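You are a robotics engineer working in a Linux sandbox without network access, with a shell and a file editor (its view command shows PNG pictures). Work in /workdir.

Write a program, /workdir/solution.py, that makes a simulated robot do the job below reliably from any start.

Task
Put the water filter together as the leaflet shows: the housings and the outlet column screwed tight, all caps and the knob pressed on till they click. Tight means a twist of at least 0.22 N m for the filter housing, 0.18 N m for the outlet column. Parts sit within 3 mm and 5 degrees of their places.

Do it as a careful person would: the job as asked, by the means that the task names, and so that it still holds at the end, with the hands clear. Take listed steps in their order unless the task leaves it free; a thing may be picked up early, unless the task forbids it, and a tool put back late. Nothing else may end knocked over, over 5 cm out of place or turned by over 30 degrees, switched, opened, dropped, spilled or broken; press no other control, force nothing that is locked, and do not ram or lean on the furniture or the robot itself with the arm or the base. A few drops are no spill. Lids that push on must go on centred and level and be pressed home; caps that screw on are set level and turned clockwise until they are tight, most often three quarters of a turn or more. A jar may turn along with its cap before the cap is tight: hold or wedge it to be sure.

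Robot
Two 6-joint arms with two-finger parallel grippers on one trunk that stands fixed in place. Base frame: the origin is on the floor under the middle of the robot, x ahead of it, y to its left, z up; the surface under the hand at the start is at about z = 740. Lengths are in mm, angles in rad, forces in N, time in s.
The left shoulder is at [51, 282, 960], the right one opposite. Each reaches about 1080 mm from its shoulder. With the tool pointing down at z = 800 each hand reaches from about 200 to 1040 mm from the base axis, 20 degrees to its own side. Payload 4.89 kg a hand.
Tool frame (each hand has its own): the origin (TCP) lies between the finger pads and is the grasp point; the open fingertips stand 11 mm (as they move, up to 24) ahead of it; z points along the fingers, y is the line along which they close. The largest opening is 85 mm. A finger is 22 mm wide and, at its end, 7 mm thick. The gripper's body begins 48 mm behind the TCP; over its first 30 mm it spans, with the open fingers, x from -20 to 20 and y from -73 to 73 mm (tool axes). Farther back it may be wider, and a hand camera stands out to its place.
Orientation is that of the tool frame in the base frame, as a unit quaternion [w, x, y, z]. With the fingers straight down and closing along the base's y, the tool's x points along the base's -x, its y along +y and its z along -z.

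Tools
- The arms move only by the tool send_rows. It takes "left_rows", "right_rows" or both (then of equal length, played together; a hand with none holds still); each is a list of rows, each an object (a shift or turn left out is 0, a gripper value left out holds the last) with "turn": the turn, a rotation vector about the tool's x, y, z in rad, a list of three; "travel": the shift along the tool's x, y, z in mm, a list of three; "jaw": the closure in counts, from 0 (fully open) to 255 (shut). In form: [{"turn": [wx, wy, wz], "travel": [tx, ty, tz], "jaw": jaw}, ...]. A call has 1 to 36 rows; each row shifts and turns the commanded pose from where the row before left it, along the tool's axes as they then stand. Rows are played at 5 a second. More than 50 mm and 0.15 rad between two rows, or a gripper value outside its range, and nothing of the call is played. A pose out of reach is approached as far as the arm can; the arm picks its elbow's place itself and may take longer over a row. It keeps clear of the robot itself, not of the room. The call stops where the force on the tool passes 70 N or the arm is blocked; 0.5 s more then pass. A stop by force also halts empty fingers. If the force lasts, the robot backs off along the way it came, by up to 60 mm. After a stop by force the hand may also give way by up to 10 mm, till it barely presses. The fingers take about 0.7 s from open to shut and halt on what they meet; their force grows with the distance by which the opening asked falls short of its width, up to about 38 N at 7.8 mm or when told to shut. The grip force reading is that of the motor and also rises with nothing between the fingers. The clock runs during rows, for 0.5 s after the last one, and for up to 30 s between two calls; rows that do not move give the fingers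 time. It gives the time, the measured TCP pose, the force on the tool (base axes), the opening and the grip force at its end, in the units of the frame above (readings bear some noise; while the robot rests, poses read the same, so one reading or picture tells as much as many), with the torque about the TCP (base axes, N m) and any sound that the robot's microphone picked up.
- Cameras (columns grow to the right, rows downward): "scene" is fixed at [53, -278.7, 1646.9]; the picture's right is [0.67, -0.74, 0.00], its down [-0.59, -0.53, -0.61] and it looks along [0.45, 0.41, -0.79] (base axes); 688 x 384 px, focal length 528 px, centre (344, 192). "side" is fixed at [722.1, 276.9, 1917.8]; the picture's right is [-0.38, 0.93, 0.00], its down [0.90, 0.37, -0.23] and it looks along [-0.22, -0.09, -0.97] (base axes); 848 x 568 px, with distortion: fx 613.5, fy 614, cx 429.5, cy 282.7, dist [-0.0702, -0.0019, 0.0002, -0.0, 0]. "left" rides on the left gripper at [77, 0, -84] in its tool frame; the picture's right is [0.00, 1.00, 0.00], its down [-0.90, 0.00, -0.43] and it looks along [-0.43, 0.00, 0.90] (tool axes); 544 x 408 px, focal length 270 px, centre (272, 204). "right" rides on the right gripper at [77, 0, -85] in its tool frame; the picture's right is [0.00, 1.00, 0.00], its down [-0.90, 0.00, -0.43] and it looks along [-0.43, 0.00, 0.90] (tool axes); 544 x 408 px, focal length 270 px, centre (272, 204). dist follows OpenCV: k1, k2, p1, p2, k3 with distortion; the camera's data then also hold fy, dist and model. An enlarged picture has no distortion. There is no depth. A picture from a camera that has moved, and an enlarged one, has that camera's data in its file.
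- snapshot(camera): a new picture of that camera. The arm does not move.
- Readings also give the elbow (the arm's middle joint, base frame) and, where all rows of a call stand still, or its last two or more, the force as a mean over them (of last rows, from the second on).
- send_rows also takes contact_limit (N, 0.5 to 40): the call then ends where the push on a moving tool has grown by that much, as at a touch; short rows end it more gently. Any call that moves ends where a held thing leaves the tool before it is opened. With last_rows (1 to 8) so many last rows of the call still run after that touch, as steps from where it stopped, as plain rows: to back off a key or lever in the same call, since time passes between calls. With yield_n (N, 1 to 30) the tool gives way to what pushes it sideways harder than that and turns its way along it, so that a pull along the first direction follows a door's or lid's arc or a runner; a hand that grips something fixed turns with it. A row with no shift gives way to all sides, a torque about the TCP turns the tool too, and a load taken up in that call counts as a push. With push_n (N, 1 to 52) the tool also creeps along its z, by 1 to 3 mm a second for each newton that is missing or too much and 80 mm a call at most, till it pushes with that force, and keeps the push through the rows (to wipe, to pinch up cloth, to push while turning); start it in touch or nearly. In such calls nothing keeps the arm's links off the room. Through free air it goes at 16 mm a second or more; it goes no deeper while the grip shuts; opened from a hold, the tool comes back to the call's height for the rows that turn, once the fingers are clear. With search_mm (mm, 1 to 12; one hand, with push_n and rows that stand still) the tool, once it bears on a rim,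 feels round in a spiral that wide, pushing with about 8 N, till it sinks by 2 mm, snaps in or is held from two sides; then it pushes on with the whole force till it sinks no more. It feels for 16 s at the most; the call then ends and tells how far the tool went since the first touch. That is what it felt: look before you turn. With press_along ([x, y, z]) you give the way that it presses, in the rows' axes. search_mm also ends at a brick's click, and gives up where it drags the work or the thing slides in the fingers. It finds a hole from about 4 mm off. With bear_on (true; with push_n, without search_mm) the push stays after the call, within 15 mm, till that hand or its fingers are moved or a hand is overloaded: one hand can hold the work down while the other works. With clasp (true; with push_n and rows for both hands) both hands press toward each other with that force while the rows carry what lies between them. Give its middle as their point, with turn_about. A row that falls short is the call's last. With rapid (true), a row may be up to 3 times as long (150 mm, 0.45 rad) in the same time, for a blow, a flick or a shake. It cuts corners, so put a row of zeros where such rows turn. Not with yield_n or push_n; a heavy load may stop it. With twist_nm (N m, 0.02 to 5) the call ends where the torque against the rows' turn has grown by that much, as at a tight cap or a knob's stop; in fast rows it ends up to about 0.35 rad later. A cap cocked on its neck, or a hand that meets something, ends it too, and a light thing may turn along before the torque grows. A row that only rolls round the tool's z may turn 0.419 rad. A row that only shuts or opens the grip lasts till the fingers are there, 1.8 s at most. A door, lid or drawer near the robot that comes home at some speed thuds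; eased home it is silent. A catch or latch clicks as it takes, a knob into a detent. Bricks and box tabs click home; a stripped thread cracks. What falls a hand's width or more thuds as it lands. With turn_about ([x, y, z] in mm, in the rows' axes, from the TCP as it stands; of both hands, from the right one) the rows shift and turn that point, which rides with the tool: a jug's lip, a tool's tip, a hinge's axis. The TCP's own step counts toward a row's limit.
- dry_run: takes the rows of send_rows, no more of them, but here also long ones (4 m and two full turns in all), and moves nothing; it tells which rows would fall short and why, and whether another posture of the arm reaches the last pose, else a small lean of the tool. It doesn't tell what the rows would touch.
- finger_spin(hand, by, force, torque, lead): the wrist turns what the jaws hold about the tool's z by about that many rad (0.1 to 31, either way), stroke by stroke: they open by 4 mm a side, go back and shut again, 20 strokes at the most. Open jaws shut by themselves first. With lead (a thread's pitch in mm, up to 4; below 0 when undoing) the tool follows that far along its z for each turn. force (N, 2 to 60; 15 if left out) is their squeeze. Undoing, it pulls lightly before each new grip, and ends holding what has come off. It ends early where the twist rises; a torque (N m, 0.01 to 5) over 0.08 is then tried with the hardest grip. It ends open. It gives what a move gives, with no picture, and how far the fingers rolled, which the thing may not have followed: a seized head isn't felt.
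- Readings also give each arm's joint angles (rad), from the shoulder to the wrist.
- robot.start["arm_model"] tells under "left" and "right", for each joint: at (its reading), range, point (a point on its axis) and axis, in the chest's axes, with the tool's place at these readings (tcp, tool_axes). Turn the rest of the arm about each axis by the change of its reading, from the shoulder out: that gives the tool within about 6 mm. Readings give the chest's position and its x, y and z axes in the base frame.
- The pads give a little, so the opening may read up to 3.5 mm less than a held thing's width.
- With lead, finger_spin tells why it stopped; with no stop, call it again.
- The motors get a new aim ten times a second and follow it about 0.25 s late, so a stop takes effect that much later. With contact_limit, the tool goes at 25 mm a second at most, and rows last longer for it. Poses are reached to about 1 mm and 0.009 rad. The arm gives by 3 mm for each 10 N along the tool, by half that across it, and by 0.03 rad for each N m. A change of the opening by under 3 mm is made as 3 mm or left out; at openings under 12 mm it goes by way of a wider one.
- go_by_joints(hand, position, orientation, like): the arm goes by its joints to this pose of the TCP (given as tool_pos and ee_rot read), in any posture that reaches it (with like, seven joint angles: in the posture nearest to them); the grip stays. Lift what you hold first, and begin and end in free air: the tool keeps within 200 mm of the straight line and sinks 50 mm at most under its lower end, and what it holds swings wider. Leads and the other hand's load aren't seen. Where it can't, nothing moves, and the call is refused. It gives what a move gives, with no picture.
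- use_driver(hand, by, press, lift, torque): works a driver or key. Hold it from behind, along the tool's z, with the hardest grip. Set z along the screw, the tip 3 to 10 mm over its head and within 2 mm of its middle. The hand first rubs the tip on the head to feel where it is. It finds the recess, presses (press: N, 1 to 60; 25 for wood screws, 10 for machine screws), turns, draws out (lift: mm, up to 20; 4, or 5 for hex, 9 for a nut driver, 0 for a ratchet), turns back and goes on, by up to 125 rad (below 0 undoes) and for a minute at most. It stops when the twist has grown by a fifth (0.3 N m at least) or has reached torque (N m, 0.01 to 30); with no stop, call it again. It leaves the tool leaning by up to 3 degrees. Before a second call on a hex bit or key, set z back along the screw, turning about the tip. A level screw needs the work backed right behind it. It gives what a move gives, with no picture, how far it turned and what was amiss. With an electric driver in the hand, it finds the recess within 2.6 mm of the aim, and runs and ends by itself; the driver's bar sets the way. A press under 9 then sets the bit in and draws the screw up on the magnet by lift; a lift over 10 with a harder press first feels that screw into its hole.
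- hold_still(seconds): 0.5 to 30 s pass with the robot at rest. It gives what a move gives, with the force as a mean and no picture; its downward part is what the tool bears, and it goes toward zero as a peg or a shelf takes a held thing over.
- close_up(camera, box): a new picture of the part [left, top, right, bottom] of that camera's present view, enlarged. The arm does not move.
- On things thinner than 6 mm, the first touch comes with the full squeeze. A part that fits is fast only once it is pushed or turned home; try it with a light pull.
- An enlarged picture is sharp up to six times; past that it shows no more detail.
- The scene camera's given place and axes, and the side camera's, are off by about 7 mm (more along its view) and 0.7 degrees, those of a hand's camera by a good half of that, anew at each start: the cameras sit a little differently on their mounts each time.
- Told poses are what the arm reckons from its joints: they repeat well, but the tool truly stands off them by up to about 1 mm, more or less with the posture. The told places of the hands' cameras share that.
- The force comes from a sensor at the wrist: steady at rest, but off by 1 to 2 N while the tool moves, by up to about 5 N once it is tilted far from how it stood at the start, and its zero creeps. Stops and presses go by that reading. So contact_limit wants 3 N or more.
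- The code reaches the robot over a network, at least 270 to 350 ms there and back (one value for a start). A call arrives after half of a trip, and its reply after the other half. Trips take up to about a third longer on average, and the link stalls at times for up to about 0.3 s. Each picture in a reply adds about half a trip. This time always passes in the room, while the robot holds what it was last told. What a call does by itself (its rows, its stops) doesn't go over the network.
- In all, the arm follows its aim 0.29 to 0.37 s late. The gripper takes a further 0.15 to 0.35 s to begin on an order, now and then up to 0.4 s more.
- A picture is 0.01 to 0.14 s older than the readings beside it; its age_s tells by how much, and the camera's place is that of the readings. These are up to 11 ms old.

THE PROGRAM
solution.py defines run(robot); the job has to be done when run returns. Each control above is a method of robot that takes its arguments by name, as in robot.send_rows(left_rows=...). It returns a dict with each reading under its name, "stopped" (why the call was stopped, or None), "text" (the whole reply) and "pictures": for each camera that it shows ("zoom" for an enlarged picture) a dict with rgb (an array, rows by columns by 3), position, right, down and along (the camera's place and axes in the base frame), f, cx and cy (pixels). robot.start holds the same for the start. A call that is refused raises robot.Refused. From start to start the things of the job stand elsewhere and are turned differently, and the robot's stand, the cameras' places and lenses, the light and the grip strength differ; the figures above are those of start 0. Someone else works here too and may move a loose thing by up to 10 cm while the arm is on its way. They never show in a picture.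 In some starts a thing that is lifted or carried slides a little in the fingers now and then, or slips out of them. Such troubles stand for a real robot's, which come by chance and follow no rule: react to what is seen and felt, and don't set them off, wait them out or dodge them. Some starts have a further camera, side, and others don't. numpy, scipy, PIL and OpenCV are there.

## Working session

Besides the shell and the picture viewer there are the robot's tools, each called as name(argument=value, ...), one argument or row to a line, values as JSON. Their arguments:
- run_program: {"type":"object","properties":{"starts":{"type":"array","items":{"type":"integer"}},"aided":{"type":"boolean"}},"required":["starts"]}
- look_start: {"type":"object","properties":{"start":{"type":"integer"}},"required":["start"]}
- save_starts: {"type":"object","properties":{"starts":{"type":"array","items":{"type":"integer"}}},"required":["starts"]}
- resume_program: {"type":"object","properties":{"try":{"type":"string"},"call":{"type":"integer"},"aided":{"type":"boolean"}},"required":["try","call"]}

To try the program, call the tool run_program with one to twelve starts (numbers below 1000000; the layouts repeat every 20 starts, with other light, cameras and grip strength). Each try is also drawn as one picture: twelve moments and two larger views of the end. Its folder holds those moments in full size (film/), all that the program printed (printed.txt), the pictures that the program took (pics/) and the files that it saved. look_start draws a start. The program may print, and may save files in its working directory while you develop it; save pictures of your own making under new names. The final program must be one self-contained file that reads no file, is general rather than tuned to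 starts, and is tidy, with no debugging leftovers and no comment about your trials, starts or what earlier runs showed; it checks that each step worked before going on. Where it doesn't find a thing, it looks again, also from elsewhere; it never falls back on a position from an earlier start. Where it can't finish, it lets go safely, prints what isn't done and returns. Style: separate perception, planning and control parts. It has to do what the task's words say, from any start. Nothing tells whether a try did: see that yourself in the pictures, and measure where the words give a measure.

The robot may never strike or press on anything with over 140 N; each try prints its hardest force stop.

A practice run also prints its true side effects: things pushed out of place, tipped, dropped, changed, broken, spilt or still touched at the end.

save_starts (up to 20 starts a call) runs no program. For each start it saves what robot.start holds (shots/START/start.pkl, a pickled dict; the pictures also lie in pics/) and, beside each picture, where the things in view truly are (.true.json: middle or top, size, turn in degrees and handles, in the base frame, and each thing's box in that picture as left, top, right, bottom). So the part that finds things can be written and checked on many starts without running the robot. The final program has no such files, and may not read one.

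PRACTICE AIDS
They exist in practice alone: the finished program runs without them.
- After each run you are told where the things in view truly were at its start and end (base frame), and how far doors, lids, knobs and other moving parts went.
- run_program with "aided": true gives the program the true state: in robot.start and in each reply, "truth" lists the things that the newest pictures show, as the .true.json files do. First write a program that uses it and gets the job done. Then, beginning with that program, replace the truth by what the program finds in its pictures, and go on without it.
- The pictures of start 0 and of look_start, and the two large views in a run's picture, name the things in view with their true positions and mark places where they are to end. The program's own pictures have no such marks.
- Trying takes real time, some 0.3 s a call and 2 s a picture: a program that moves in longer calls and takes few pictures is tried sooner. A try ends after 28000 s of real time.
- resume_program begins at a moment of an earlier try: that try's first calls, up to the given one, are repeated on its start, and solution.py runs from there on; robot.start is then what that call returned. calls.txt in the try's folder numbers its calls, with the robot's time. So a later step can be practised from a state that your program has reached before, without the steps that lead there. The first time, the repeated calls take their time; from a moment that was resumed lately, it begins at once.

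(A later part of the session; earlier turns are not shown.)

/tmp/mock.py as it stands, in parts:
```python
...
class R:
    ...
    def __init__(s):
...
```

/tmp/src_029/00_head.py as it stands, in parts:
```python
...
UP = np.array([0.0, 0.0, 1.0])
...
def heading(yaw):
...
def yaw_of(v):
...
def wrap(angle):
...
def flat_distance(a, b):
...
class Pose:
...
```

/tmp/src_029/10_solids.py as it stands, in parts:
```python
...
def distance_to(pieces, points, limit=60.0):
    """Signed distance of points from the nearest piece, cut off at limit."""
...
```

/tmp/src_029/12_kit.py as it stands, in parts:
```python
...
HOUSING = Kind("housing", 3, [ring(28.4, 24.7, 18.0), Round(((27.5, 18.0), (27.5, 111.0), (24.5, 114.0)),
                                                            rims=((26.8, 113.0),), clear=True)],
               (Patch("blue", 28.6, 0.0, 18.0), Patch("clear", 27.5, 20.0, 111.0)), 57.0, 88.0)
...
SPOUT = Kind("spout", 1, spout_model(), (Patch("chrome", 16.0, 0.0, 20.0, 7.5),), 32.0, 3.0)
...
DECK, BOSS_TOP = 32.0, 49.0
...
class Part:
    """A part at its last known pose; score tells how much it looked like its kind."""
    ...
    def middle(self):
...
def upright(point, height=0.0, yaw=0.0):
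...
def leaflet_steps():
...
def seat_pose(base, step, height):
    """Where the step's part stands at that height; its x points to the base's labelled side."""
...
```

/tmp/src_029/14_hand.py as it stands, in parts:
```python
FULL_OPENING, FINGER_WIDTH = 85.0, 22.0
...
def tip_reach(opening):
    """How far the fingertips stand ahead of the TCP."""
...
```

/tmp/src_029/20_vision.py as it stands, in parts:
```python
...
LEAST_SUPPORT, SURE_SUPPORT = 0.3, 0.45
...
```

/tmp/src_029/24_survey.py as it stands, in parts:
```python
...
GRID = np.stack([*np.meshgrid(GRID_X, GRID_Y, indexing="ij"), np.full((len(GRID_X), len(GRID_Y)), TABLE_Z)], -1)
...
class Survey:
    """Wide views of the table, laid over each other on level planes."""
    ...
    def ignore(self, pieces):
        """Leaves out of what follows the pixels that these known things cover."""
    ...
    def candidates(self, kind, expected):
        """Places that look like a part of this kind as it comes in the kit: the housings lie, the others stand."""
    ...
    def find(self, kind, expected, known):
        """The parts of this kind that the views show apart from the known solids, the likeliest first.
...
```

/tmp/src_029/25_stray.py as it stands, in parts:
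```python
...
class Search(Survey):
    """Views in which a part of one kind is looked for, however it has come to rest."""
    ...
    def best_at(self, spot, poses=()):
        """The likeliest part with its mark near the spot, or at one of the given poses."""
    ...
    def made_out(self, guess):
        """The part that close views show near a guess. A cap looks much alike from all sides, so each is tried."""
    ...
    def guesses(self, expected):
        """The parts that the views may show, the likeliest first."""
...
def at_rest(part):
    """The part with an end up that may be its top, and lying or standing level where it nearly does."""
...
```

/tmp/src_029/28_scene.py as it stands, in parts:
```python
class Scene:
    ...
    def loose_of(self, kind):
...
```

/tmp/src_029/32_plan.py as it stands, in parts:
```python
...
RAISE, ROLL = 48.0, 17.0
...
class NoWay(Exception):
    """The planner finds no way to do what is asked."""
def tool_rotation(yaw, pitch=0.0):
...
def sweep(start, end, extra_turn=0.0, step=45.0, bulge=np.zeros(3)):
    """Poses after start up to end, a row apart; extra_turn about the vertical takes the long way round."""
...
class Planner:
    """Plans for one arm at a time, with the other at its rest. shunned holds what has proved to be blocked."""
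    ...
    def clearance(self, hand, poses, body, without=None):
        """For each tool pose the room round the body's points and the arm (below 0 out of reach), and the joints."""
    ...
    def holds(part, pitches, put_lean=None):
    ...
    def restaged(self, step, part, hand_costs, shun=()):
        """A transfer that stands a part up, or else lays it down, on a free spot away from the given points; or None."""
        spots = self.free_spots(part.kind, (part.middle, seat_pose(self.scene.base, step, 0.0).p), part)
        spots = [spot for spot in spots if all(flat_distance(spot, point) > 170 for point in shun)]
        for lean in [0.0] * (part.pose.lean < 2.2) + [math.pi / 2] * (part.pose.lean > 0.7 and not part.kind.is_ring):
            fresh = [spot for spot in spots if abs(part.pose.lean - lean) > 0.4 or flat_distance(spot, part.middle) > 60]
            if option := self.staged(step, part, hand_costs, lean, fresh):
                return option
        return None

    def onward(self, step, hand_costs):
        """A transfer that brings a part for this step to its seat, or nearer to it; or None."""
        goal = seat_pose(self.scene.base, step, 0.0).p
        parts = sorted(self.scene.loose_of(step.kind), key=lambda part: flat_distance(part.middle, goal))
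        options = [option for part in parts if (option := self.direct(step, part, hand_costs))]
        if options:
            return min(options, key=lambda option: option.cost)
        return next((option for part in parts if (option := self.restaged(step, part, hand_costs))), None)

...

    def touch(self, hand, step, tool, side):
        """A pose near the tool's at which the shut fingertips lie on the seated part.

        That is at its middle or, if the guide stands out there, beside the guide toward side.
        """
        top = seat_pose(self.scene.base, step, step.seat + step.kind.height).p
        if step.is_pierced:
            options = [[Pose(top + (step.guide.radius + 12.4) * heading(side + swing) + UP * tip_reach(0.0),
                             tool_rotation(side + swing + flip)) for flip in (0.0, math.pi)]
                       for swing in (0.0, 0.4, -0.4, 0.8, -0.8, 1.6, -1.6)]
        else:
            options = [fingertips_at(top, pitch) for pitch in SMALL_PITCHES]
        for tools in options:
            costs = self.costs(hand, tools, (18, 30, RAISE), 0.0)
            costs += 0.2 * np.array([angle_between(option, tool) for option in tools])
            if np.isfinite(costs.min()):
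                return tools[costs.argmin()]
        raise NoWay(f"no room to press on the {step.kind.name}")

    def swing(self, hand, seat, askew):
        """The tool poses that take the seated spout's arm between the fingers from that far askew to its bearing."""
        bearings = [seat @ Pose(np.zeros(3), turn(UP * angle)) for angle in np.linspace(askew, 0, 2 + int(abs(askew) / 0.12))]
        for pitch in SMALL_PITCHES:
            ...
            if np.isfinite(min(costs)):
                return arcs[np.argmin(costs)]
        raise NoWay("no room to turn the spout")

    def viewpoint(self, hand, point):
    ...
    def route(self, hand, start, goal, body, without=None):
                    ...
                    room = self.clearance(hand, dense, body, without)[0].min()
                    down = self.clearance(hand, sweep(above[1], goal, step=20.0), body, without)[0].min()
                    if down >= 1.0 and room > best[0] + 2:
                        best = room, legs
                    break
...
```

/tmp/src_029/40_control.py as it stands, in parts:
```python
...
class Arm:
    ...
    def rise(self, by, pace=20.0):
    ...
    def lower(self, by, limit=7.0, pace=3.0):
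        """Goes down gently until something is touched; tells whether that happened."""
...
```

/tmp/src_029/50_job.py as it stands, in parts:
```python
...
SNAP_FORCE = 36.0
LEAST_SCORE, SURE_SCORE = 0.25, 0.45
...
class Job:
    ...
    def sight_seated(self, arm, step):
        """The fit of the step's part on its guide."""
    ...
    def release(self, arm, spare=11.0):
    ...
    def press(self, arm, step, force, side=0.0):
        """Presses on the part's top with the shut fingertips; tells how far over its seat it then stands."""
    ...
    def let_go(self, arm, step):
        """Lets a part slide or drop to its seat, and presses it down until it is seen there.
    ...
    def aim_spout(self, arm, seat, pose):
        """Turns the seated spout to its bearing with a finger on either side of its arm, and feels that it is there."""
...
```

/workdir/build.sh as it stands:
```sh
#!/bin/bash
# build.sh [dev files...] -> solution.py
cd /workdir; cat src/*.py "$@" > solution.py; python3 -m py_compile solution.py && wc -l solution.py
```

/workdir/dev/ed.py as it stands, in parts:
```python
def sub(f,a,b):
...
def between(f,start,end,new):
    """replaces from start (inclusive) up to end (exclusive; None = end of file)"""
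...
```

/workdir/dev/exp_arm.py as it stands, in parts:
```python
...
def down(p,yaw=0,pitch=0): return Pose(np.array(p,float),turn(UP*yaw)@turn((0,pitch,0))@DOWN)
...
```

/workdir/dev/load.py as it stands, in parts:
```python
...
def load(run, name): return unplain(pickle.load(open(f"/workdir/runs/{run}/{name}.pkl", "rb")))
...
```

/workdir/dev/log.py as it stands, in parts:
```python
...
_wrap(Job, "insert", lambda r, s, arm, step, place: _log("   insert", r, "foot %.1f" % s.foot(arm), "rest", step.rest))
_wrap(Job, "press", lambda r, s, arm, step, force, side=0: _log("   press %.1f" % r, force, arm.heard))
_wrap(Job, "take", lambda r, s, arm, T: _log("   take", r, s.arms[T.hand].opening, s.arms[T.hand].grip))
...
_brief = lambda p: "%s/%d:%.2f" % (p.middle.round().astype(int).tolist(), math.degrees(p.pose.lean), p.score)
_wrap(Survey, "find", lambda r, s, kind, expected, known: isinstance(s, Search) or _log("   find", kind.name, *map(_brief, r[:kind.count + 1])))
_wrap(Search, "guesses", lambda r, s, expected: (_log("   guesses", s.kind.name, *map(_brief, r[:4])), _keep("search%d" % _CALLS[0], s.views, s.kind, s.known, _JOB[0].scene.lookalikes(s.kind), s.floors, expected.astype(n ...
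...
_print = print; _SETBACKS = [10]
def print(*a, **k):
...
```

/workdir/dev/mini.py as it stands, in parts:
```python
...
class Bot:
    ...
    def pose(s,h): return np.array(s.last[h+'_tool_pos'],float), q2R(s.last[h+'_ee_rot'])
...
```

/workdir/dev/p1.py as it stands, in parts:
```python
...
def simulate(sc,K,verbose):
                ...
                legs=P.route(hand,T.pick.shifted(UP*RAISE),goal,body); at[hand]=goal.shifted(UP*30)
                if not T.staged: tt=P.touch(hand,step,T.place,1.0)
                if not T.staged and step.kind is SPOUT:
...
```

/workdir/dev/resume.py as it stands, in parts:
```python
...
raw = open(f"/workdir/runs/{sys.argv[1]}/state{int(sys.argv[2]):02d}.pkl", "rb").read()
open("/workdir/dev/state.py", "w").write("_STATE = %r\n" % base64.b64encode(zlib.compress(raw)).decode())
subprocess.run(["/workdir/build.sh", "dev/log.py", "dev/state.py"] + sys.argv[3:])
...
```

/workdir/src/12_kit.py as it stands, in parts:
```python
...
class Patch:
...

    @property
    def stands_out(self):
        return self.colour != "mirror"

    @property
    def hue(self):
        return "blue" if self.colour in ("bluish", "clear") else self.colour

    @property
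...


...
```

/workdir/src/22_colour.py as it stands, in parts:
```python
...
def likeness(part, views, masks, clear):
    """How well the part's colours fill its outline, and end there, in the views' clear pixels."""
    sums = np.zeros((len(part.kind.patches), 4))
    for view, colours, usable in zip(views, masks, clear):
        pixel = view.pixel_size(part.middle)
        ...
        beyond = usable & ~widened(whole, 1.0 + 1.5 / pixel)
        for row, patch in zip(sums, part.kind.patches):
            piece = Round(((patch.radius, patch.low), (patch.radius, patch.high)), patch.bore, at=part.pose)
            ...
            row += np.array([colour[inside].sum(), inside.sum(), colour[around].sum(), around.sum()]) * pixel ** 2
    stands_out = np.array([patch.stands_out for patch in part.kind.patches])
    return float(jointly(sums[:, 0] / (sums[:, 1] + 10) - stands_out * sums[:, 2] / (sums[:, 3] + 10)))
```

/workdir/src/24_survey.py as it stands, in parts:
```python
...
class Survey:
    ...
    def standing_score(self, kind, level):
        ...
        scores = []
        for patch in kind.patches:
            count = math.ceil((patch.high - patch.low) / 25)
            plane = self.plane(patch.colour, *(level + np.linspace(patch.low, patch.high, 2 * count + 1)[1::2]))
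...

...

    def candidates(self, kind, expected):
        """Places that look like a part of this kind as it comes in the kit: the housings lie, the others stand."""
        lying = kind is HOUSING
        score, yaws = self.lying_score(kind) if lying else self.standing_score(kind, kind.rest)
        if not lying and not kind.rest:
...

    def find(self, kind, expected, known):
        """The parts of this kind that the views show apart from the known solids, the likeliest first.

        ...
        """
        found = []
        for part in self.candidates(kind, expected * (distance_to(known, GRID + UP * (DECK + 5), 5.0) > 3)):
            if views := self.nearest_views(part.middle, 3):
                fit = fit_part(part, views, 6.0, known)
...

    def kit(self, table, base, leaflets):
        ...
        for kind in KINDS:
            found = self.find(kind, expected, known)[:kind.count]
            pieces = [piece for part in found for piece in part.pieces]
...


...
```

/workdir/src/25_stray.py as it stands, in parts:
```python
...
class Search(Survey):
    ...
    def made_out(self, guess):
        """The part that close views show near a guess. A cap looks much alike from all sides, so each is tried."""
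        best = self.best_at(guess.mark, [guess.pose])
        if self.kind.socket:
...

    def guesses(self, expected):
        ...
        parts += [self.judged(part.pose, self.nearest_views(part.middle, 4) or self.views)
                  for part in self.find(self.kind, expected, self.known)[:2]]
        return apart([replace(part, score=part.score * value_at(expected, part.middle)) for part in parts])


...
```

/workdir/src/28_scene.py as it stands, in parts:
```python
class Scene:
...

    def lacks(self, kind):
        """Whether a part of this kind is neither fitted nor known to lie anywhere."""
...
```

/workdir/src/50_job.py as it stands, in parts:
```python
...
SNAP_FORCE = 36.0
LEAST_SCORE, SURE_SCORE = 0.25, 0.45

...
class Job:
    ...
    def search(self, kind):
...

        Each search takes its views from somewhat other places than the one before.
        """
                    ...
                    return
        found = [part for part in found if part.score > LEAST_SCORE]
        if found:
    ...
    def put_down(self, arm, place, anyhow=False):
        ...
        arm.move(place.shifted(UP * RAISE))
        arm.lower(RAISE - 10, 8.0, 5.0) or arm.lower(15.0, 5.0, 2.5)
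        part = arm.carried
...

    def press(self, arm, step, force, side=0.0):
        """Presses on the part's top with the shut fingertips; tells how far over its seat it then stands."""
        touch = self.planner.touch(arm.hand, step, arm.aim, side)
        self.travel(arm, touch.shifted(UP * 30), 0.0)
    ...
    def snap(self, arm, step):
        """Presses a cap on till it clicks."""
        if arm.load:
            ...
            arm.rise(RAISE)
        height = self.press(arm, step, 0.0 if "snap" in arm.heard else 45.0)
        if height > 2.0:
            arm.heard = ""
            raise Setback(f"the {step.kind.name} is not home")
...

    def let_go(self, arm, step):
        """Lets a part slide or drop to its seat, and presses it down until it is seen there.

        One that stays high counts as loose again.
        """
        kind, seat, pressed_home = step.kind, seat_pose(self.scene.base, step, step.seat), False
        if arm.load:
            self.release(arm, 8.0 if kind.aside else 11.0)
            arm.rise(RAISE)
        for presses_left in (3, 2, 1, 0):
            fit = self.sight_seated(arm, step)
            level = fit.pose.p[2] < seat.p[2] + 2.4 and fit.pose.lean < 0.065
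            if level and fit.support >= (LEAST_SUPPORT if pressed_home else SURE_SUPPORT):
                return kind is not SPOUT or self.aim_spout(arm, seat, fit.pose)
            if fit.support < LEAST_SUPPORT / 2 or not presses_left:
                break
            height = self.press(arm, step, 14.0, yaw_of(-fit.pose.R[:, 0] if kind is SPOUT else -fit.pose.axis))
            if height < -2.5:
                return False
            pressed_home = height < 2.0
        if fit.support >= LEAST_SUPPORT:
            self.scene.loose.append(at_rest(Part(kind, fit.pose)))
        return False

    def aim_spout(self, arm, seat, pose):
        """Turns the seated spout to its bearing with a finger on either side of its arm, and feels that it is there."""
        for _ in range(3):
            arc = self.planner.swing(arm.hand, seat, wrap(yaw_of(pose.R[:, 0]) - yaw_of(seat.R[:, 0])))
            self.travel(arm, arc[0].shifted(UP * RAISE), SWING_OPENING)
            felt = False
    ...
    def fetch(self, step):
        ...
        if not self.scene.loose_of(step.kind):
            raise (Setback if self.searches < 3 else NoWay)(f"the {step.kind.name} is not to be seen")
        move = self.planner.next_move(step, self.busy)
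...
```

```bash
cd /workdir && cat dev/ed.py && cat > /tmp/e6.py <<'EOF'
exec(open('/workdir/dev/ed.py').read())
# standing housing
sub('12_kit', '''    @property
    def is_ring(self):
        return self.height < self.radius / 2
''', '''    @property
    def is_ring(self):
        return self.height < self.radius / 2

    def showing(self, lean):
        """The patches that show from above at that lean: of a clear part that stands, only the clear one."""
        return tuple(patch for patch in self.patches if patch.colour == "clear" and lean < 0.3) or self.patches
''')
sub('22_colour', '''    sums = np.zeros((len(part.kind.patches), 4))
''', '''    patches = part.kind.showing(part.pose.lean)
    sums = np.zeros((len(patches), 4))
''')
sub('22_colour', 'zip(sums, part.kind.patches)', 'zip(sums, patches)')
sub('22_colour', 'for patch in part.kind.patches])', 'for patch in patches])')
sub('24_survey', '''        for patch in kind.patches:
            count = math''', '''        for patch in kind.showing(0.0):
            count = math''')
sub('24_survey', '''    def candidates(self, kind, expected):
        """Places that look like a part of this kind as it comes in the kit: the housings lie, the others stand."""
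        lying = kind is HOUSING
''', '''    def candidates(self, kind, expected, lying):
        """Places that look like a lying or a standing part of this kind."""
''')
sub('24_survey', 'def find(self, kind, expected, known):', 'def find(self, kind, expected, known, lying):')
sub('24_survey', '''        found = []
        for part in self.candidates(kind, expected * (distance_to(known, GRID + UP * (DECK + 5), 5.0) > 3)):
''', '''        found, free = [], distance_to(known, GRID + UP * (DECK + 5), 5.0) > 3
        for part in self.candidates(kind, expected * free, lying):
''')
sub('24_survey', 'self.find(kind, expected, known)[:kind.count]', 'self.find(kind, expected, known, lying=kind is HOUSING)[:kind.count]')
sub('25_stray', '''                  for part in self.find(self.kind, expected, self.known)[:2]]
''', '''                  for lying in {False, self.kind is HOUSING} for part in self.find(self.kind, expected, self.known, lying)[:2]]
''')
sub('50_job', 'LEAST_SCORE, SURE_SCORE = 0.25, 0.45', 'MOST_SEARCHES = 4\nLEAST_SCORE, SURE_SCORE = 0.25, 0.45')
sub('50_job', 'Each search takes its views from somewhat other places than the one before.', 'Each search takes its views from somewhat other places than the one before, and is content with less.')
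sub('50_job', 'if part.score > LEAST_SCORE]', 'if part.score > max(LEAST_SCORE * 0.7 ** (self.searches - 1), 0.1)]')
sub('50_job', 'self.searches < 3', 'self.searches < MOST_SEARCHES')
# pop
sub('40_control', '''    @property
    def carried(self):''', '''    @property
    def latched(self):
        """Whether the part last taken has been heard to snap on, and not to pop off since."""
        return self.heard.rfind("snap") > self.heard.rfind("pop")

    @property
    def carried(self):''')
sub('50_job', '''        """Presses a cap on till it clicks."""''', '''        """Presses a cap on till it clicks, and again if it pops off."""''')
sub('50_job', '''        height = self.press(arm, step, 0.0 if "snap" in arm.heard else 45.0)
        if height > 2.0:
''', '''        for force in (SNAP_FORCE, 45.0, 30.0, 45.0):
            height = self.press(arm, step, 0.0 if arm.latched else force)
            if arm.latched or height < -2.5:
                break
        if height > 2.0:
''')
# seal
sub('50_job', 'def press(self, arm, step, force, side=0.0):', 'def press(self, arm, step, force, side=0.0, gap=1.4):')
sub('50_job', 'self.planner.touch(arm.hand, step, arm.aim, side)', 'self.planner.touch(arm.hand, step, arm.aim, side, gap)')
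sub('32_plan', 'def touch(self, hand, step, tool, side):', 'def touch(self, hand, step, tool, side, gap):')
sub('32_plan', 'beside the guide toward side.', 'that gap from the guide toward side.')
sub('32_plan', '''            options = [[Pose(top + (step.guide.radius + 12.4) * heading(side + swing) + UP * tip_reach(0.0),
                             tool_rotation(side + swing + flip)) for flip in (0.0, math.pi)]
                       for swing in (0.0, 0.4, -0.4, 0.8, -0.8, 1.6, -1.6)]
''', '''            aside = step.guide.radius + gap + FINGER_WIDTH / 2
            options = [[Pose(top + aside * heading(yaw) + UP * tip_reach(0.0), tool_rotation(yaw + flip))
                        for flip in (0.0, math.pi)] for yaw in side + np.array([0.0, 0.4, -0.4, 0.8, -0.8, 1.6, -1.6])]
''')
between('50_job', '    def let_go(self, arm, step):', '    def aim_spout(', '''    def let_go(self, arm, step):
        """Lets a part slide or drop to its seat, and presses on its high side until it is seen there.

        Where the fingertips have slid off it, they press closer to the guide. A part that stays high counts as loose again.
        """
        kind, seat, height = step.kind, seat_pose(self.scene.base, step, step.seat), np.inf
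        if arm.load:
            self.release(arm, 8.0 if kind.aside else 11.0)
            arm.rise(RAISE)
        for presses_left in reversed(range(7 if kind.is_ring else 4)):
            fit = self.sight_seated(arm, step)
            level = fit.pose.p[2] < seat.p[2] + 2.4 and fit.pose.lean < 0.065
            if level and fit.support >= (LEAST_SUPPORT if abs(height) < 2.0 else SURE_SUPPORT):
                return kind is not SPOUT or self.aim_spout(arm, seat, fit.pose)
            if fit.support < LEAST_SUPPORT / 2 or not presses_left:
                break
            side = yaw_of(-fit.pose.R[:, 0] if kind is SPOUT else -fit.pose.axis)
            height = self.press(arm, step, 14.0, side, 0.0 if height < -2.5 else 1.2)
            if height < -2.5 and fit.support < SURE_SUPPORT:
                return False
        if fit.support >= LEAST_SUPPORT:
            self.scene.loose.append(at_rest(Part(kind, fit.pose)))
        return False

''')
sub('50_job', 'side=0.0, gap=1.4', 'side=0.0, gap=1.2')
sub('28_scene', '''    def lacks(self, kind):''', '''    def loose_for(self, step):
        """The loose parts that may serve for this step: one that lies on its guide must be the one."""
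        parts, guide = self.loose_of(step.kind), seat_pose(self.base, step, step.seat).p
        return [part for part in parts if flat_distance(part.middle, guide) < step.kind.radius + step.guide.radius] or parts

    def lacks(self, kind):''')
s=open('/workdir/src/32_plan.py').read(); print(s.count('self.scene.loose_of(step.kind)')); open('/workdir/src/32_plan.py','w').write(s.replace('self.scene.loose_of(step.kind)','self.scene.loose_for(step)'))
# route
sub('32_plan', '''                    down = self.clearance(hand, sweep(above[1], goal, step=20.0), body, without)[0].min()
                    if down >= 1.0 and room > best[0] + 2:
''', '''                    up, down = (self.clearance(hand, [end] + sweep(end, top, step=20.0), body, without)[0]
                                for end, top in zip((start, goal), above))
                    if up.min() >= min(up[0] - 1.0, 1.0) and down.min() >= 1.0 and room > best[0] + 2:
''')
sub('50_job', 'arm.lower(15.0, 5.0, 2.5)', 'arm.lower(40.0, 5.0, 2.5)')
# spout
sub('32_plan', '''        """The tool poses that take the seated spout's arm between the fingers from that far askew to its bearing."""''', '''        """The tool poses that take the seated spout's arm between the fingers from that far askew to its bearing; or None."""''')
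sub('32_plan', '''        raise NoWay("no room to turn the spout")
''', '''        return None
''')
sub('50_job', '''            arc = self.planner.swing(arm.hand, seat, wrap(yaw_of(pose.R[:, 0]) - yaw_of(seat.R[:, 0])))
''', '''            askew = wrap(yaw_of(pose.R[:, 0]) - yaw_of(seat.R[:, 0]))
            arc = self.planner.swing(arm.hand, seat, askew)
            if arc is None:
                if abs(askew) < 0.06:
                    return True
                raise NoWay("no room to turn the spout")
''')
EOF
python3 /tmp/e6.py && sed -i 's/P.touch(hand,step,T.place,1.0)/P.touch(hand,step,T.place,1.0,1.2)/' dev/p1.py && sed -i 's/lambda r, s, arm, step, force, side=0: /lambda r, s, arm, step, force, side=0, gap=0: /; s/lambda r, s, kind, expected, known: isinstance/lambda r, s, kind, expected, known, lying: isinstance/' dev/log.py && grep -n "P.touch\|\.touch(" dev/*.py | cut -c1-150; python3 /tmp/r.py | cut -c1-120 | head -24
```

```text
def sub(f,a,b):
    f='/workdir/src/'+f if '/' not in f else f
    s=open(f).read(); assert s.count(a)==1,(f,s.count(a),a); open(f,'w').write(s.replace(a,b))
def between(f,start,end,new):
    """replaces from start (inclusive) up to end (exclusive; None = end of file)"""
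    f='/workdir/src/'+f if '/' not in f else f
    s=open(f).read(); assert s.count(start)==1,(f,s.count(start),start); i=s.index(start); j=len(s) if end is None else s.index(end,i+1)
    open(f,'w').write(s[:i]+new+s[j:])
[252.38 446.47 773.39] [295.   390.37 833.84]
[7, 17, 9]
[[  60.  420.  960.]
 [  42.  283.  960.]
 [ 168.  399. 1371.]
 [ 550.  348. 1304.]
 [ 534.  223. 1304.]
 [ 633.  210. 1204.]] [np.float64(-137.97912860808637), np.float64(-7.001532511559989), np.float64(-7.029931426600212), 
[252. 446. 861.]   45/ 35 room 10 load-shoulder 93 upper 94 fore 262 hand-upper 94 at [186. 380. 884.] base 108 [-0.84 -
[252. 446. 900.]   45/ 35 room -14 load-shoulder 65 upper 66 fore 262 hand-upper 66 at [186. 380. 924.] base 108 [-0.84 
[252. 446. 939.]   45/ 35 room -26 load-shoulder 53 upper 53 fore 262 hand-upper 53 at [199. 367. 956.] base 108 [-0.84 
[252. 446. 979.]   45/ 35 room -26 load-shoulder 53 upper 53 fore 262 hand-upper 53 at [203. 363. 960.] base 108 [-0.84 
[ 252.  446. 1018.]   45/ 35 room -11 load-shoulder 60 upper 60 fore 262 hand-upper 60 at [186. 380. 985.] base 108 [-0.
[ 252.  446. 1057.]   45/ 35 room 6 load-shoulder 84 upper 77 fore 261 hand-upper 77 at [ 186.  380. 1024.] base 108 [-0
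[ 252.  446. 1096.]   45/ 35 room 10 load-shoulder 117 upper 95 fore 252 hand-upper 95 at [ 186.  380. 1063.] base 108 [
[ 255.  443. 1096.]   47/ 30 room 22 load-shoulder 110 upper 96 fore 262 hand-upper 96 at [ 194.  377. 1055.] base 114 [
[ 257.  440. 1096.]   50/ 25 room 21 load-shoulder 104 upper 96 fore 265 hand-upper 96 at [ 202.  374. 1047.] base 121 [
[ 260.  437. 1096.]   53/ 19 room 20 load-shoulder 101 upper 98 fore 266 hand-upper 98 at [ 211.  372. 1039.] base 129 [
[ 262.  433. 1096.]   55/ 14 room 21 load-shoulder 100 upper 100 fore 267 hand-upper 100 at [ 211.  376. 1033.] base 137
[ 265.  430. 1096.]   58/  9 room 23 load-shoulder 102 upper 103 fore 266 hand-upper 103 at [ 220.  376. 1027.] base 144
[ 267.  427. 1096.]   61/  3 room 25 load-shoulder 107 upper 107 fore 264 hand-upper 107 at [ 212.  378. 1031.] base 152
[ 270.  423. 1096.]   63/ -2 room 25 load-shoulder 115 upper 115 fore 261 hand-upper 115 at [ 214.  374. 1032.] base 160
[ 272.  420. 1096.]   66/ -7 room 25 load-shoulder 126 upper 126 fore 254 hand-upper 126 at [ 219.  368. 1033.] base 167
[ 275.  417. 1096.]   69/-12 room 25 load-shoulder 142 upper 143 fore 245 hand-upper 143 at [ 226.  368. 1027.] base 174Traceback (most recent call last):
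  File "/tmp/e6.py", line 3, in <module>
    sub('12_kit', '''    @property
    ~~~^^^^^^^^^^^^^^^^^^^^^^^^^^^
        def is_ring(self):
        ^^^^^^^^^^^^^^^^^^
    ...<7 lines>...
            return tuple(patch for patch in self.patches if patch.colour == "clear" and lean < 0.3) or self.patches
            ^^^^^^^^^^^^^^^^^^^^^^^^^^^^^^^^^^^^^^^^^^^^^^^^^^^^^^^^^^^^^^^^^^^^^^^^^^^^^^^^^^^^^^^^^^^^^^^^^^^^^^^
    ''')
    ^^^^
  File "<string>", line 3, in sub
FileNotFoundError: [Errno 2] No such file or directory: '/workdir/src/12_kit'
```

```bash
cd /workdir && cat > /tmp/h2.py <<'EOF'
exec(open('/workdir/dev/load.py').read())
import os
def search_of(run,name):
    views,kind,known,looks,floors,*rest=load(run,name); tone=load(run,'state00')[0]['tone']
    S=Search.__new__(Search); Survey.__init__(S,views,tone); S.kind,S.known,S.floors=kind,known,floors; S.ignore(looks); return S,rest
brief=lambda p:"%s/%d:%.2f"%(p.middle.round().astype(int).tolist(),math.degrees(p.pose.lean),p.score)
k=int(sys.argv[1])
files=[f for f in sorted(glob.glob('/workdir/runs/02[789]*/search*.pkl')+glob.glob('/workdir/runs/02[789]*/insp*.pkl')) if pickle.load(open(f,'rb'))[1][1]=='housing']
for f in files[k::2]:
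    run,name=f.split('/')[-2],f.split('/')[-1][:-4]; c=name.lstrip('searchinp')
    old=[l.strip() for l in open(f'/workdir/runs/{run}/log.txt') if l.startswith('c'+c+' ') and ('guesses' in l or 'inspect' in l)]
    S,rest=search_of(run,name)
    if name.startswith('search'): r=S.guesses(rest[0].astype(np.float32))[:2]; old=' '.join(old[0].split('housing')[1].split(':')[:2])[:30] if old else ''
    else: r=[S.made_out(Part(HOUSING,rest[1][0]))]; old=old[0].split(' ',6)[-1].split('rest')[0][-30:]
    print(run[:3],run[9:],name,'old',old,'NEW',*map(brief,r),flush=True)
EOF
(timeout 570 python3 /tmp/h2.py 0 > /tmp/h2a.txt 2>&1 & timeout 570 python3 /tmp/h2.py 1 > /tmp/h2b.txt 2>&1; wait); cat /tmp/h2a.txt /tmp/h2b.txt | sort | cut -c1-150
```

```text
027 0 insp486 old 082 3 [406, 523, 769]/90:0.60  NEW [406, 523, 769]/90:0.60
027 0 insp571 old v093 3 [574, 500, 796]/0:0.31  NEW [574, 500, 796]/0:0.31
027 0 search480 old  [406, 524, 769]/91 0.65 NEW [406, 524, 769]/91:0.65
027 0 search547 old  NEW
027 0 search564 old  [575, 500, 796]/0 0.31 [606,  NEW [575, 500, 796]/0:0.31 [647, -292, 749]/81:0.04
027 1 insp589 old 116 3 [413, 442, 769]/90:0.50  NEW [413, 442, 769]/90:0.50
027 1 search583 old  [413, 441, 769]/90 0.58 NEW [413, 441, 769]/90:0.58
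027 3 insp574 old 093 3 [539, 487, 770]/90:0.67  NEW [539, 487, 770]/90:0.67
027 3 insp624 old 104 3 [604, 418, 769]/89:0.67  NEW [604, 418, 769]/89:0.67
027 3 search568 old  [538, 487, 770]/89 0.62 [604, NEW [538, 487, 770]/89:0.62 [604, 420, 769]/89:0.58
027 3 search618 old  [604, 418, 770]/89 0.67 NEW [604, 418, 770]/89:0.67
027 4 insp552 old 098 3 [343, 486, 769]/89:0.65  NEW [343, 486, 769]/89:0.65
027 4 insp571 old 102 3 [444, 416, 769]/90:0.60  NEW [444, 416, 769]/90:0.60
027 4 insp589 old 106 3 [445, 413, 769]/90:0.58  NEW [445, 413, 769]/90:0.58
027 4 search546 old  [343, 486, 768]/90 0.55 NEW [343, 486, 768]/90:0.55
027 4 search565 old  [445, 416, 769]/91 0.64 NEW [445, 416, 769]/91:0.64
027 4 search583 old  [445, 412, 769]/90 0.59 NEW [445, 412, 769]/90:0.59
027 6 insp457 old 076 3 [695, 515, 768]/90:0.54  NEW [696, 515, 768]/90:0.55
027 6 insp490 old 082 3 [395, 543, 770]/90:0.45  NEW [395, 543, 770]/90:0.45
027 6 insp509 old 086 3 [534, 564, 769]/90:0.44  NEW [534, 564, 769]/90:0.44
027 6 insp533 old 089 3 [534, 564, 769]/90:0.42  NEW [534, 564, 769]/90:0.42
027 6 search451 old  [695, 515, 768]/90 0.55 NEW [695, 515, 768]/90:0.55
027 6 search484 old  [395, 544, 770]/90 0.50 NEW [395, 544, 770]/90:0.50
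027 6 search503 old  [533, 564, 769]/90 0.43 NEW [533, 564, 769]/90:0.43
027 6 search526 old  [533, 564, 770]/90 0.46 [586, NEW [533, 564, 770]/90:0.46 [586, -604, 756]/103:0.07
027 8 insp596 old 114 3 [507, 396, 769]/90:0.55  NEW [507, 396, 769]/90:0.55
027 8 insp614 old 118 3 [493, 408, 769]/90:0.55  NEW [493, 408, 769]/90:0.55
027 8 insp702 old 132 3 [336, 509, 769]/90:0.53  NEW [336, 509, 769]/90:0.53
027 8 insp721 old 136 3 [340, 461, 768]/90:0.61  NEW [340, 461, 768]/90:0.61
027 8 search590 old  [507, 396, 769]/90 0.61 NEW [507, 396, 769]/90:0.61
027 8 search608 old  [493, 408, 769]/91 0.58 NEW [493, 408, 769]/91:0.58
027 8 search696 old  [336, 509, 770]/90 0.57 NEW [336, 509, 770]/90:0.57
027 8 search715 old  [340, 460, 769]/89 0.59 NEW [340, 460, 769]/89:0.59
027 9 insp634 old 4 3 [811, -642, 807]/102:0.08  NEW [811, -642, 807]/102:0.08
027 9 insp732 old 2 3 [609, -221, 735]/168:0.05  NEW [609, -221, 735]/168:0.05
027 9 insp779 old 7 3 [623, -213, 735]/164:0.04  NEW [623, -213, 735]/164:0.04
027 9 insp794 old v121 3 [466, 623, 797]/0:0.29  NEW [466, 623, 797]/0:0.29
027 9 insp868 old 27 3 [835, -615, 820]/68:0.13  NEW [835, -615, 820]/68:0.13
027 9 search607 old  NEW
027 9 search628 old  [820, -619, 849]/70 0.11 [578 NEW [820, -619, 849]/70:0.11 [578, -241, 764]/92:0.09
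027 9 search654 old  NEW
027 9 search675 old  [577, -240, 766]/92 0.09 [604 NEW [577, -240, 766]/92:0.09 [604, -477, 797]/46:0.03
027 9 search705 old  NEW
027 9 search726 old  [589, -243, 769]/84 0.10 [646 NEW [589, -243, 769]/84:0.10 [646, -241, 778]/35:0.04
027 9 search752 old  NEW
027 9 search773 old  [590, -244, 770]/84 0.11 [642 NEW [590, -244, 770]/84:0.11 [642, -239, 748]/81:0.04
027 9 search788 old  [464, 622, 797]/2 0.25 NEW [464, 622, 797]/2:0.25
027 9 search815 old  [577, -241, 765]/92 0.09 [471 NEW [577, -241, 765]/92:0.09 [471, 636, 763]/90:0.08
027 9 search841 old  NEW
027 9 search862 old  [822, -616, 849]/29 0.14 [577 NEW [822, -616, 849]/29:0.14 [577, -241, 765]/92:0.09
028 20 insp384 old 059 3 [406, 519, 768]/90:0.67  NEW [406, 519, 768]/90:0.67
028 20 search378 old  [406, 519, 771]/90 0.71 NEW [406, 519, 771]/90:0.71
028 21 insp384 old 059 3 [419, 411, 768]/90:0.65  NEW [419, 411, 768]/90:0.65
028 21 insp402 old 063 3 [413, 410, 768]/90:0.64  NEW [413, 410, 768]/90:0.64
028 21 insp465 old 074 3 [574, 491, 768]/90:0.63  NEW [574, 491, 768]/90:0.63
028 21 search378 old  [418, 411, 768]/90 0.68 NEW [418, 411, 768]/90:0.68
028 21 search396 old  [413, 410, 768]/89 0.69 NEW [413, 410, 768]/89:0.69
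028 21 search459 old  [574, 491, 768]/90 0.65 NEW [574, 491, 768]/90:0.65
028 24 insp369 old 055 3 [390, 461, 769]/90:0.57  NEW [390, 461, 769]/90:0.57
028 24 search363 old  [390, 460, 769]/90 0.65 NEW [390, 460, 769]/90:0.65
028 25 insp391 old 060 3 [409, 435, 769]/90:0.73  NEW [409, 435, 769]/90:0.73
028 25 search385 old  [409, 435, 762]/90 0.76 NEW [409, 435, 762]/90:0.76
028 27 insp373 old 054 3 [485, 495, 769]/90:0.49  NEW [485, 495, 769]/90:0.49
028 27 insp397 old 057 3 [485, 495, 770]/90:0.47  NEW [485, 495, 770]/90:0.47
028 27 search367 old  [485, 495, 768]/91 0.46 NEW [485, 495, 768]/91:0.46
028 27 search390 old  [485, 495, 770]/89 0.47 [490, NEW [485, 495, 770]/89:0.47 [490, -607, 764]/102:0.07
029 30 insp386 old v055 3 [369, 509, 797]/0:0.29  NEW [369, 509, 797]/0:0.29
029 30 search362 old  NEW
029 30 search379 old  [368, 510, 797]/2 0.29 [547,  NEW [368, 510, 797]/2:0.29 [547, -271, 759]/109:0.06
029 31 insp470 old 071 3 [275, 397, 770]/90:0.61  NEW [275, 397, 770]/90:0.61
029 31 search464 old  [275, 396, 769]/90 0.65 NEW [275, 396, 769]/90:0.65
029 34 insp371 old 057 3 [295, 411, 769]/90:0.49  NEW [295, 411, 769]/90:0.49
029 34 insp459 old v065 3 [295, 395, 796]/0:0.16  NEW [295, 395, 796]/0:0.16
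029 34 insp527 old v073 3 [292, 395, 796]/5:0.10  NEW [292, 395, 796]/5:0.10
029 34 insp550 old v076 2 [293, 392, 796]/3:0.13  NEW [293, 392, 796]/3:0.13
029 34 insp580 old v078 3 [294, 394, 796]/0:0.20  NEW [294, 394, 796]/0:0.20
029 34 insp592 old 81 3 [295, 372, 780]/133:0.01  NEW [295, 372, 780]/133:0.01
029 34 insp616 old 084 3 [290, 370, 760]/64:0.05  NEW [290, 370, 760]/64:0.05
029 34 search365 old  [295, 410, 770]/91 0.53 NEW [295, 410, 770]/91:0.53
029 34 search398 old  NEW
029 34 search415 old  [447, -332, 800]/45 0.06 [485 NEW [447, -332, 800]/45:0.06 [485, -389, 756]/74:0.05
029 34 search435 old  NEW
029 34 search452 old  [294, 395, 795]/1 0.27 [500,  NEW [294, 395, 795]/1:0.27 [500, -376, 778]/118:0.06
029 34 search478 old  NEW
029 34 search495 old  [453, -322, 816]/48 0.06 [417 NEW [453, -322, 816]/48:0.06 [417, -587, 784]/128:0.03
029 34 search521 old  [295, 377, 800]/10 0.13 NEW [295, 377, 800]/10:0.13
029 34 search544 old  [294, 391, 797]/3 0.28 [461,  NEW [294, 391, 797]/3:0.28 [461, -365, 731]/170:0.03
029 34 search556 old  [292, 392, 794]/59 0.04 NEW [292, 392, 794]/59:0.04
029 34 search573 old  [295, 394, 793]/3 0.31 [486,  NEW [295, 394, 793]/3:0.31 [486, -390, 754]/73:0.05
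029 34 search586 old  [294, 374, 779]/133 0.18 [296 NEW [294, 374, 779]/133:0.18 [296, 422, 721]/133:0.00
029 34 search609 old  [294, 419, 722]/132 0.15 [500 NEW [294, 419, 722]/132:0.15 [500, -377, 778]/118:0.05
029 35 insp425 old 066 3 [396, 444, 769]/90:0.65  NEW [396, 444, 769]/90:0.65
029 35 insp443 old 070 3 [395, 450, 769]/90:0.68  NEW [395, 450, 769]/90:0.68
029 35 search419 old  [396, 443, 769]/90 0.61 NEW [396, 443, 769]/90:0.61
029 35 search437 old  [395, 449, 769]/90 0.69 NEW [395, 449, 769]/90:0.69
029 37 insp454 old 072 3 [560, 602, 769]/91:0.37  NEW [560, 602, 769]/91:0.37
029 37 insp478 old 075 3 [560, 602, 769]/90:0.37  NEW [560, 602, 769]/90:0.37
029 37 insp521 old v079 3 [559, 511, 797]/0:0.19  NEW [559, 511, 797]/0:0.19
029 37 insp545 old v082 3 [559, 511, 796]/0:0.20  NEW [559, 511, 796]/0:0.20
029 37 search448 old  [565, 607, 760]/100 0.42 NEW [565, 607, 760]/100:0.42
029 37 search471 old  [564, 605, 766]/103 0.37 [487 NEW [564, 605, 766]/103:0.37 [487, -345, 751]/74:0.06
029 37 search491 old  [560, 512, 792]/18 0.09 NEW [560, 512, 792]/18:0.09
029 37 search508 old  [558, 511, 793]/13 0.09 [441, NEW [558, 511, 793]/13:0.09 [441, -305, 814]/30:0.07
029 37 search515 old  [560, 510, 796]/1 0.23 NEW [560, 510, 796]/1:0.23
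029 37 search538 old  [560, 511, 795]/1 0.27 [470,  NEW [560, 511, 795]/1:0.27 [470, -314, 778]/46:0.02
029 38 insp414 old v063 3 [538, 399, 797]/0:0.38  NEW [538, 399, 797]/0:0.38
029 38 insp438 old v066 3 [538, 399, 797]/0:0.37  NEW [538, 399, 797]/0:0.37
029 38 insp477 old 073 3 [440, 326, 768]/90:0.69  NEW [440, 326, 768]/90:0.69
029 38 search408 old  [535, 400, 797]/2 0.25 NEW [535, 400, 797]/2:0.25
029 38 search431 old  [537, 401, 795]/2 0.31 [636,  NEW [537, 401, 795]/2:0.31 [636, -390, 750]/80:0.06
029 38 search471 old  [439, 326, 769]/90 0.67 NEW [439, 326, 769]/90:0.67
```

```bash
cd /workdir && cat /tmp/h2a.txt /tmp/h2b.txt | sort > /tmp/h2old.txt; sed -i "s|f='/workdir/src/'+f if '/' not in f else f|f='/workdir/src/'+f.removesuffix('.py')+'.py' if '/' not in f else f|" dev/ed.py && sed -i 's/(self.searches - 1), 0.1)/(self.searches - 1), 0.15)/' /tmp/e6.py && python3 /tmp/e6.py && sed -i 's/P.touch(hand,step,T.place,1.0)/P.touch(hand,step,T.place,1.0,1.2)/' dev/p1.py && sed -i 's/lambda r, s, arm, step, force, side=0: /lambda r, s, arm, step, force, side=0, gap=0: /; s/lambda r, s, kind, expected, known: isinstance/lambda r, s, kind, expected, known, lying: isinstance/' dev/log.py && grep -n "\.touch(" dev/*.py | cut -c1-150; python3 /tmp/r.py | cut -c1-60 | sed -n '2p;10,30p'; (timeout 540 python3 /tmp/h2.py 0 > /tmp/h2a.txt 2>&1 & timeout 540 python3 /tmp/h2.py 1 > /tmp/h2b.txt 2>&1; wait); cat /tmp/h2a.txt /tmp/h2b.txt | sort | diff - /tmp/h2old.txt | grep "^<" | sed 's/old.*NEW//' | cut -c1-120
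```

```text
4
dev/p1.py:21:                if not T.staged: tt=P.touch(hand,step,T.place,1.0,1.2)
[2, 15, 2]
[252. 446. 871.]   45/ 35 room 6 load-shoulder 85 upper 86 f
[260. 443. 872.]   47/ 29 room 14 load-shoulder 93 upper 93 
[267. 439. 873.]   49/ 23 room 25 load-shoulder 102 upper 10
[275. 435. 873.]   51/ 17 room 18 load-shoulder 114 upper 11
[282. 432. 874.]   53/ 11 room 13 load-shoulder 128 upper 12
[290. 428. 875.]   55/  5 room 12 load-shoulder 145 upper 14
[297. 424. 876.]   57/ -1 room 19 load-shoulder 164 upper 16
[304. 420. 876.]   59/ -7 room 25 load-shoulder 187 upper 18
[312. 417. 877.]   61/-13 room 25 load-shoulder 212 upper 21
[319. 413. 878.]   63/-19 room 25 load-shoulder 235 upper 23
[327. 409. 878.]   65/-25 room 25 load-shoulder 250 upper 26
[334. 405. 879.]   67/-31 room 25 load-shoulder 259 upper 28
[342. 402. 880.]   69/-37 room 25 load-shoulder 265 upper 30
[349. 398. 880.]   71/-43 room 25 load-shoulder 271 upper 31
[356. 394. 881.]   73/-49 room 25 load-shoulder 277 upper 32
[364. 391. 882.]   75/-55 room 25 load-shoulder 284 upper 34
[364. 391. 882.]   75/-55 room 25 load-shoulder 284 upper 34
[364. 391. 882.]   75/-55 room 25 load-shoulder 284 upper 34
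< 027 0 insp571  [574, 500, 796]/0:0.62
< 027 0 search547  [574, 500, 797]/0:0.59
< 027 0 search564  [575, 500, 797]/0:0.59 [569, -349, 796]/4:0.07
< 027 9 insp794  [466, 623, 797]/0:0.67
< 027 9 search675  [577, -240, 766]/92:0.09 [570, -297, 794]/3:0.04
< 027 9 search726  [589, -243, 769]/84:0.10 [570, -297, 797]/4:0.05
< 027 9 search773  [590, -244, 770]/84:0.11 [570, -298, 797]/3:0.04
< 027 9 search788  [466, 623, 797]/0:0.65
< 027 9 search815  [466, 623, 797]/0:0.64 [577, -241, 765]/92:0.09
< 029 30 insp386  [369, 509, 797]/0:0.66
< 029 30 search362  [369, 509, 799]/0:0.61
< 029 30 search379  [369, 509, 799]/0:0.61 [465, -346, 795]/3:0.07
< 029 34 insp459  [295, 395, 796]/0:0.42
< 029 34 insp527  [292, 395, 796]/5:0.22
< 029 34 insp550  [293, 392, 796]/3:0.31
< 029 34 insp580  [294, 394, 796]/0:0.49
< 029 34 search398  [295, 394, 796]/1:0.53
< 029 34 search415  [294, 393, 796]/1:0.54 [447, -332, 800]/45:0.06
< 029 34 search435  [294, 393, 797]/1:0.53
< 029 34 search452  [294, 395, 795]/1:0.52 [500, -376, 778]/118:0.06
< 029 34 search478  [294, 395, 796]/1:0.56
< 029 34 search495  [294, 395, 796]/1:0.56 [453, -322, 816]/48:0.06
< 029 34 search521  [295, 377, 800]/10:0.18
< 029 34 search544  [294, 395, 797]/0:0.59 [309, 448, 794]/2:0.04
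< 029 34 search556  [292, 383, 798]/2:0.09
< 029 34 search573  [294, 394, 798]/0:0.58 [486, -390, 754]/73:0.05
< 029 34 search609  [294, 396, 796]/0:0.60 [500, -377, 778]/118:0.05
< 029 37 insp521  [559, 511, 797]/0:0.42
< 029 37 insp545  [559, 511, 796]/0:0.42
< 029 37 search491  [560, 511, 796]/1:0.46
< 029 37 search508  [560, 511, 796]/1:0.44 [441, -305, 814]/30:0.07
< 029 37 search515  [559, 510, 797]/1:0.44
< 029 37 search538  [559, 510, 797]/1:0.43 [470, -314, 778]/46:0.02
< 029 38 insp414  [538, 399, 797]/0:0.68
< 029 38 insp438  [538, 399, 797]/0:0.65
< 029 38 search408  [538, 399, 797]/0:0.65
< 029 38 search431  [538, 399, 797]/0:0.65 [636, -390, 750]/80:0.06
```

```bash
cd /workdir && python3 - <<'EOF'
exec(open('/workdir/dev/ed.py').read())
sub('25_stray','best = self.best_at(guess.mark, [guess.pose])','best = self.best_at(guess.mark, [guess.pose, upright(guess.middle)])')
EOF
cat > dev/cases.py <<'EOF'
"""dev/cases.py RUN:STEP:CLOCK:ACTION ... -> dev/state.py with saved states picked by the clock at resuming"""
import sys, base64, zlib
out = "_CASES = {\n"
for a in sys.argv[1:]:
    run, step, clock, action = a.split(":")
    out += "  %s: (%r, %s, %r),\n" % (clock, base64.b64encode(zlib.compress(open(f"/workdir/runs/{run}/state{int(step):02d}.pkl", "rb").read())).decode(), step, action)
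out += '''}
_run2 = run
def run(robot):
    global _STATE
    near = [c for c in _CASES if abs(c - robot.start["clock"]) < 5]
    if near:
        _STATE, index, action = _CASES[near[0]]
        plain_do = Job.do
        def do(s, step):
            if len(s.scene.fitted) == index == [(q.kind, q.x) for q in leaflet_steps()].index((step.kind, step.x)) and action != "-":
                arm = s.arms[s.busy]; part = min(s.scene.loose_of(step.kind), key=lambda p: p.middle[1]); s.scene.loose.remove(part)
                arm.grasp = Planner.holds(part, (0.0,))[0][1]; arm.heard = "snappop"
                _print("result", getattr(s, action)(arm, step), arm.heard)
                raise NoWay("DEV: case done")
            plain_do(s, step)
        Job.do = do
    _run2(robot)
'''
open("/workdir/dev/state.py", "w").write(out)
EOF
python3 dev/cases.py 029_start32:1:185:let_go 029_start39:19:1375:snap && ./build.sh dev/log.py dev/state.py; (timeout 560 python3 dev/p1.py 0 1 2 3 4 5 6 7 8 9 > /tmp/p1a.txt 2>&1 & timeout 560 python3 dev/p1.py 10 11 12 13 14 15 16 17 18 19 > /tmp/p1b.txt 2>&1; wait); cat /tmp/p1a.txt /tmp/p1b.txt | grep -v "t=" | cut -c1-130 | tr '\n' '|' | sed 's/|start/\nstart/g'
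```

```text
2713 solution.py
start 0|   lllllllllllllLlLlLlll(   3/ -0)rr
start 1|   lllllllllllllLlLlLLlll(   9/ -0)ll
start 2|   outlet column right STAGE [ 753. -168.  856.]   15/ -0 46.5 -> [715. -95. 857.]   15/  0 cost 0.4 z 905 t 1.3 0.0 |   rrrrlllllllllLlLLlLllRl(  -3/  0)ll
start 3|   lllllllllllllLLlLLlLllr(  13/ -0)rr
start 4|   llllllllllrrrLlLLlLlll(   6/ -0)ll
start 5|   lllllllllllrrLlLlLLlll(   1/  0)lr
start 6|   lllllllllllllLlLLlLlll(   6/  0)ll
start 7|   seal left  [311. 395. 780.]  -30/ 11 20.4 -> [469. 190. 797.]  -15/ 11 cost 4.3 z 844 t 0.8 0.1 |   lllllllllllllLlLlLLlll(  14/  0)ll
start 8|   lllllllllllllLlLlLlll(   4/ -0)rr
start 9|   lllllllllllllLlLlLlll(   7/ -0)ll
start 10|   llllllllllllrLlLlLLlll(  -3/ -0)ll
start 11|   outlet column left STAGE [ 650. -164.  857.]  -30/  0 46.5 -> [540. 185. 857.]  -15/  0 cost 0.0 z 980 t 8.0 0.4 |   housing left STAGE [261. 529. 774.]   42/ 20 77.0 -> [296. 365. 774.]   90/ 19 cost 2.8 z 822 t 12.2 3.4 |   LrrrllllllllrrLlLLlLLlll(   6/ -0)ll
start 12|   spout left STAGE [ 439. -181.  766.]   39/ 37 52.0 -> [619.  15. 766.]   29/ 37 cost 2.7 z 814 t 2.6 0.2 |   lllllllllllllLlLlLlllL(  -1/  0)ll
start 13|   lllllllllllllLlLLlLlll(  16/  0)ll
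start 14|   housing left STAGE [252. 446. 773.]   45/ 35 77.0 -> [364. 391. 834.]   75/-55 cost 0.9 z 882 t 11.1 3.1 |   llllllllllllrLlLlLLlll(   6/ -0)ll
start 15|   lllllllllllllLlLlLLlll(   7/  0)ll
start 16|   lllllllllllllLlLlLlll(  -5/ -0)ll
start 17|   lllllllllllllLLlLLlLlll(   9/ -0)ll
start 18|   resin cartridge left STAGE [652. 590. 806.]   90/-29 60.0 -> [604. 358. 806.]   15/-29 cost 2.0 z 854 t 7.2 3.8 |   lllllllllLllllLLlLLlLLllr(   8/  0)rr
start 19|   lllllllllllllLlLlLlll(  11/ -0)ll|
```

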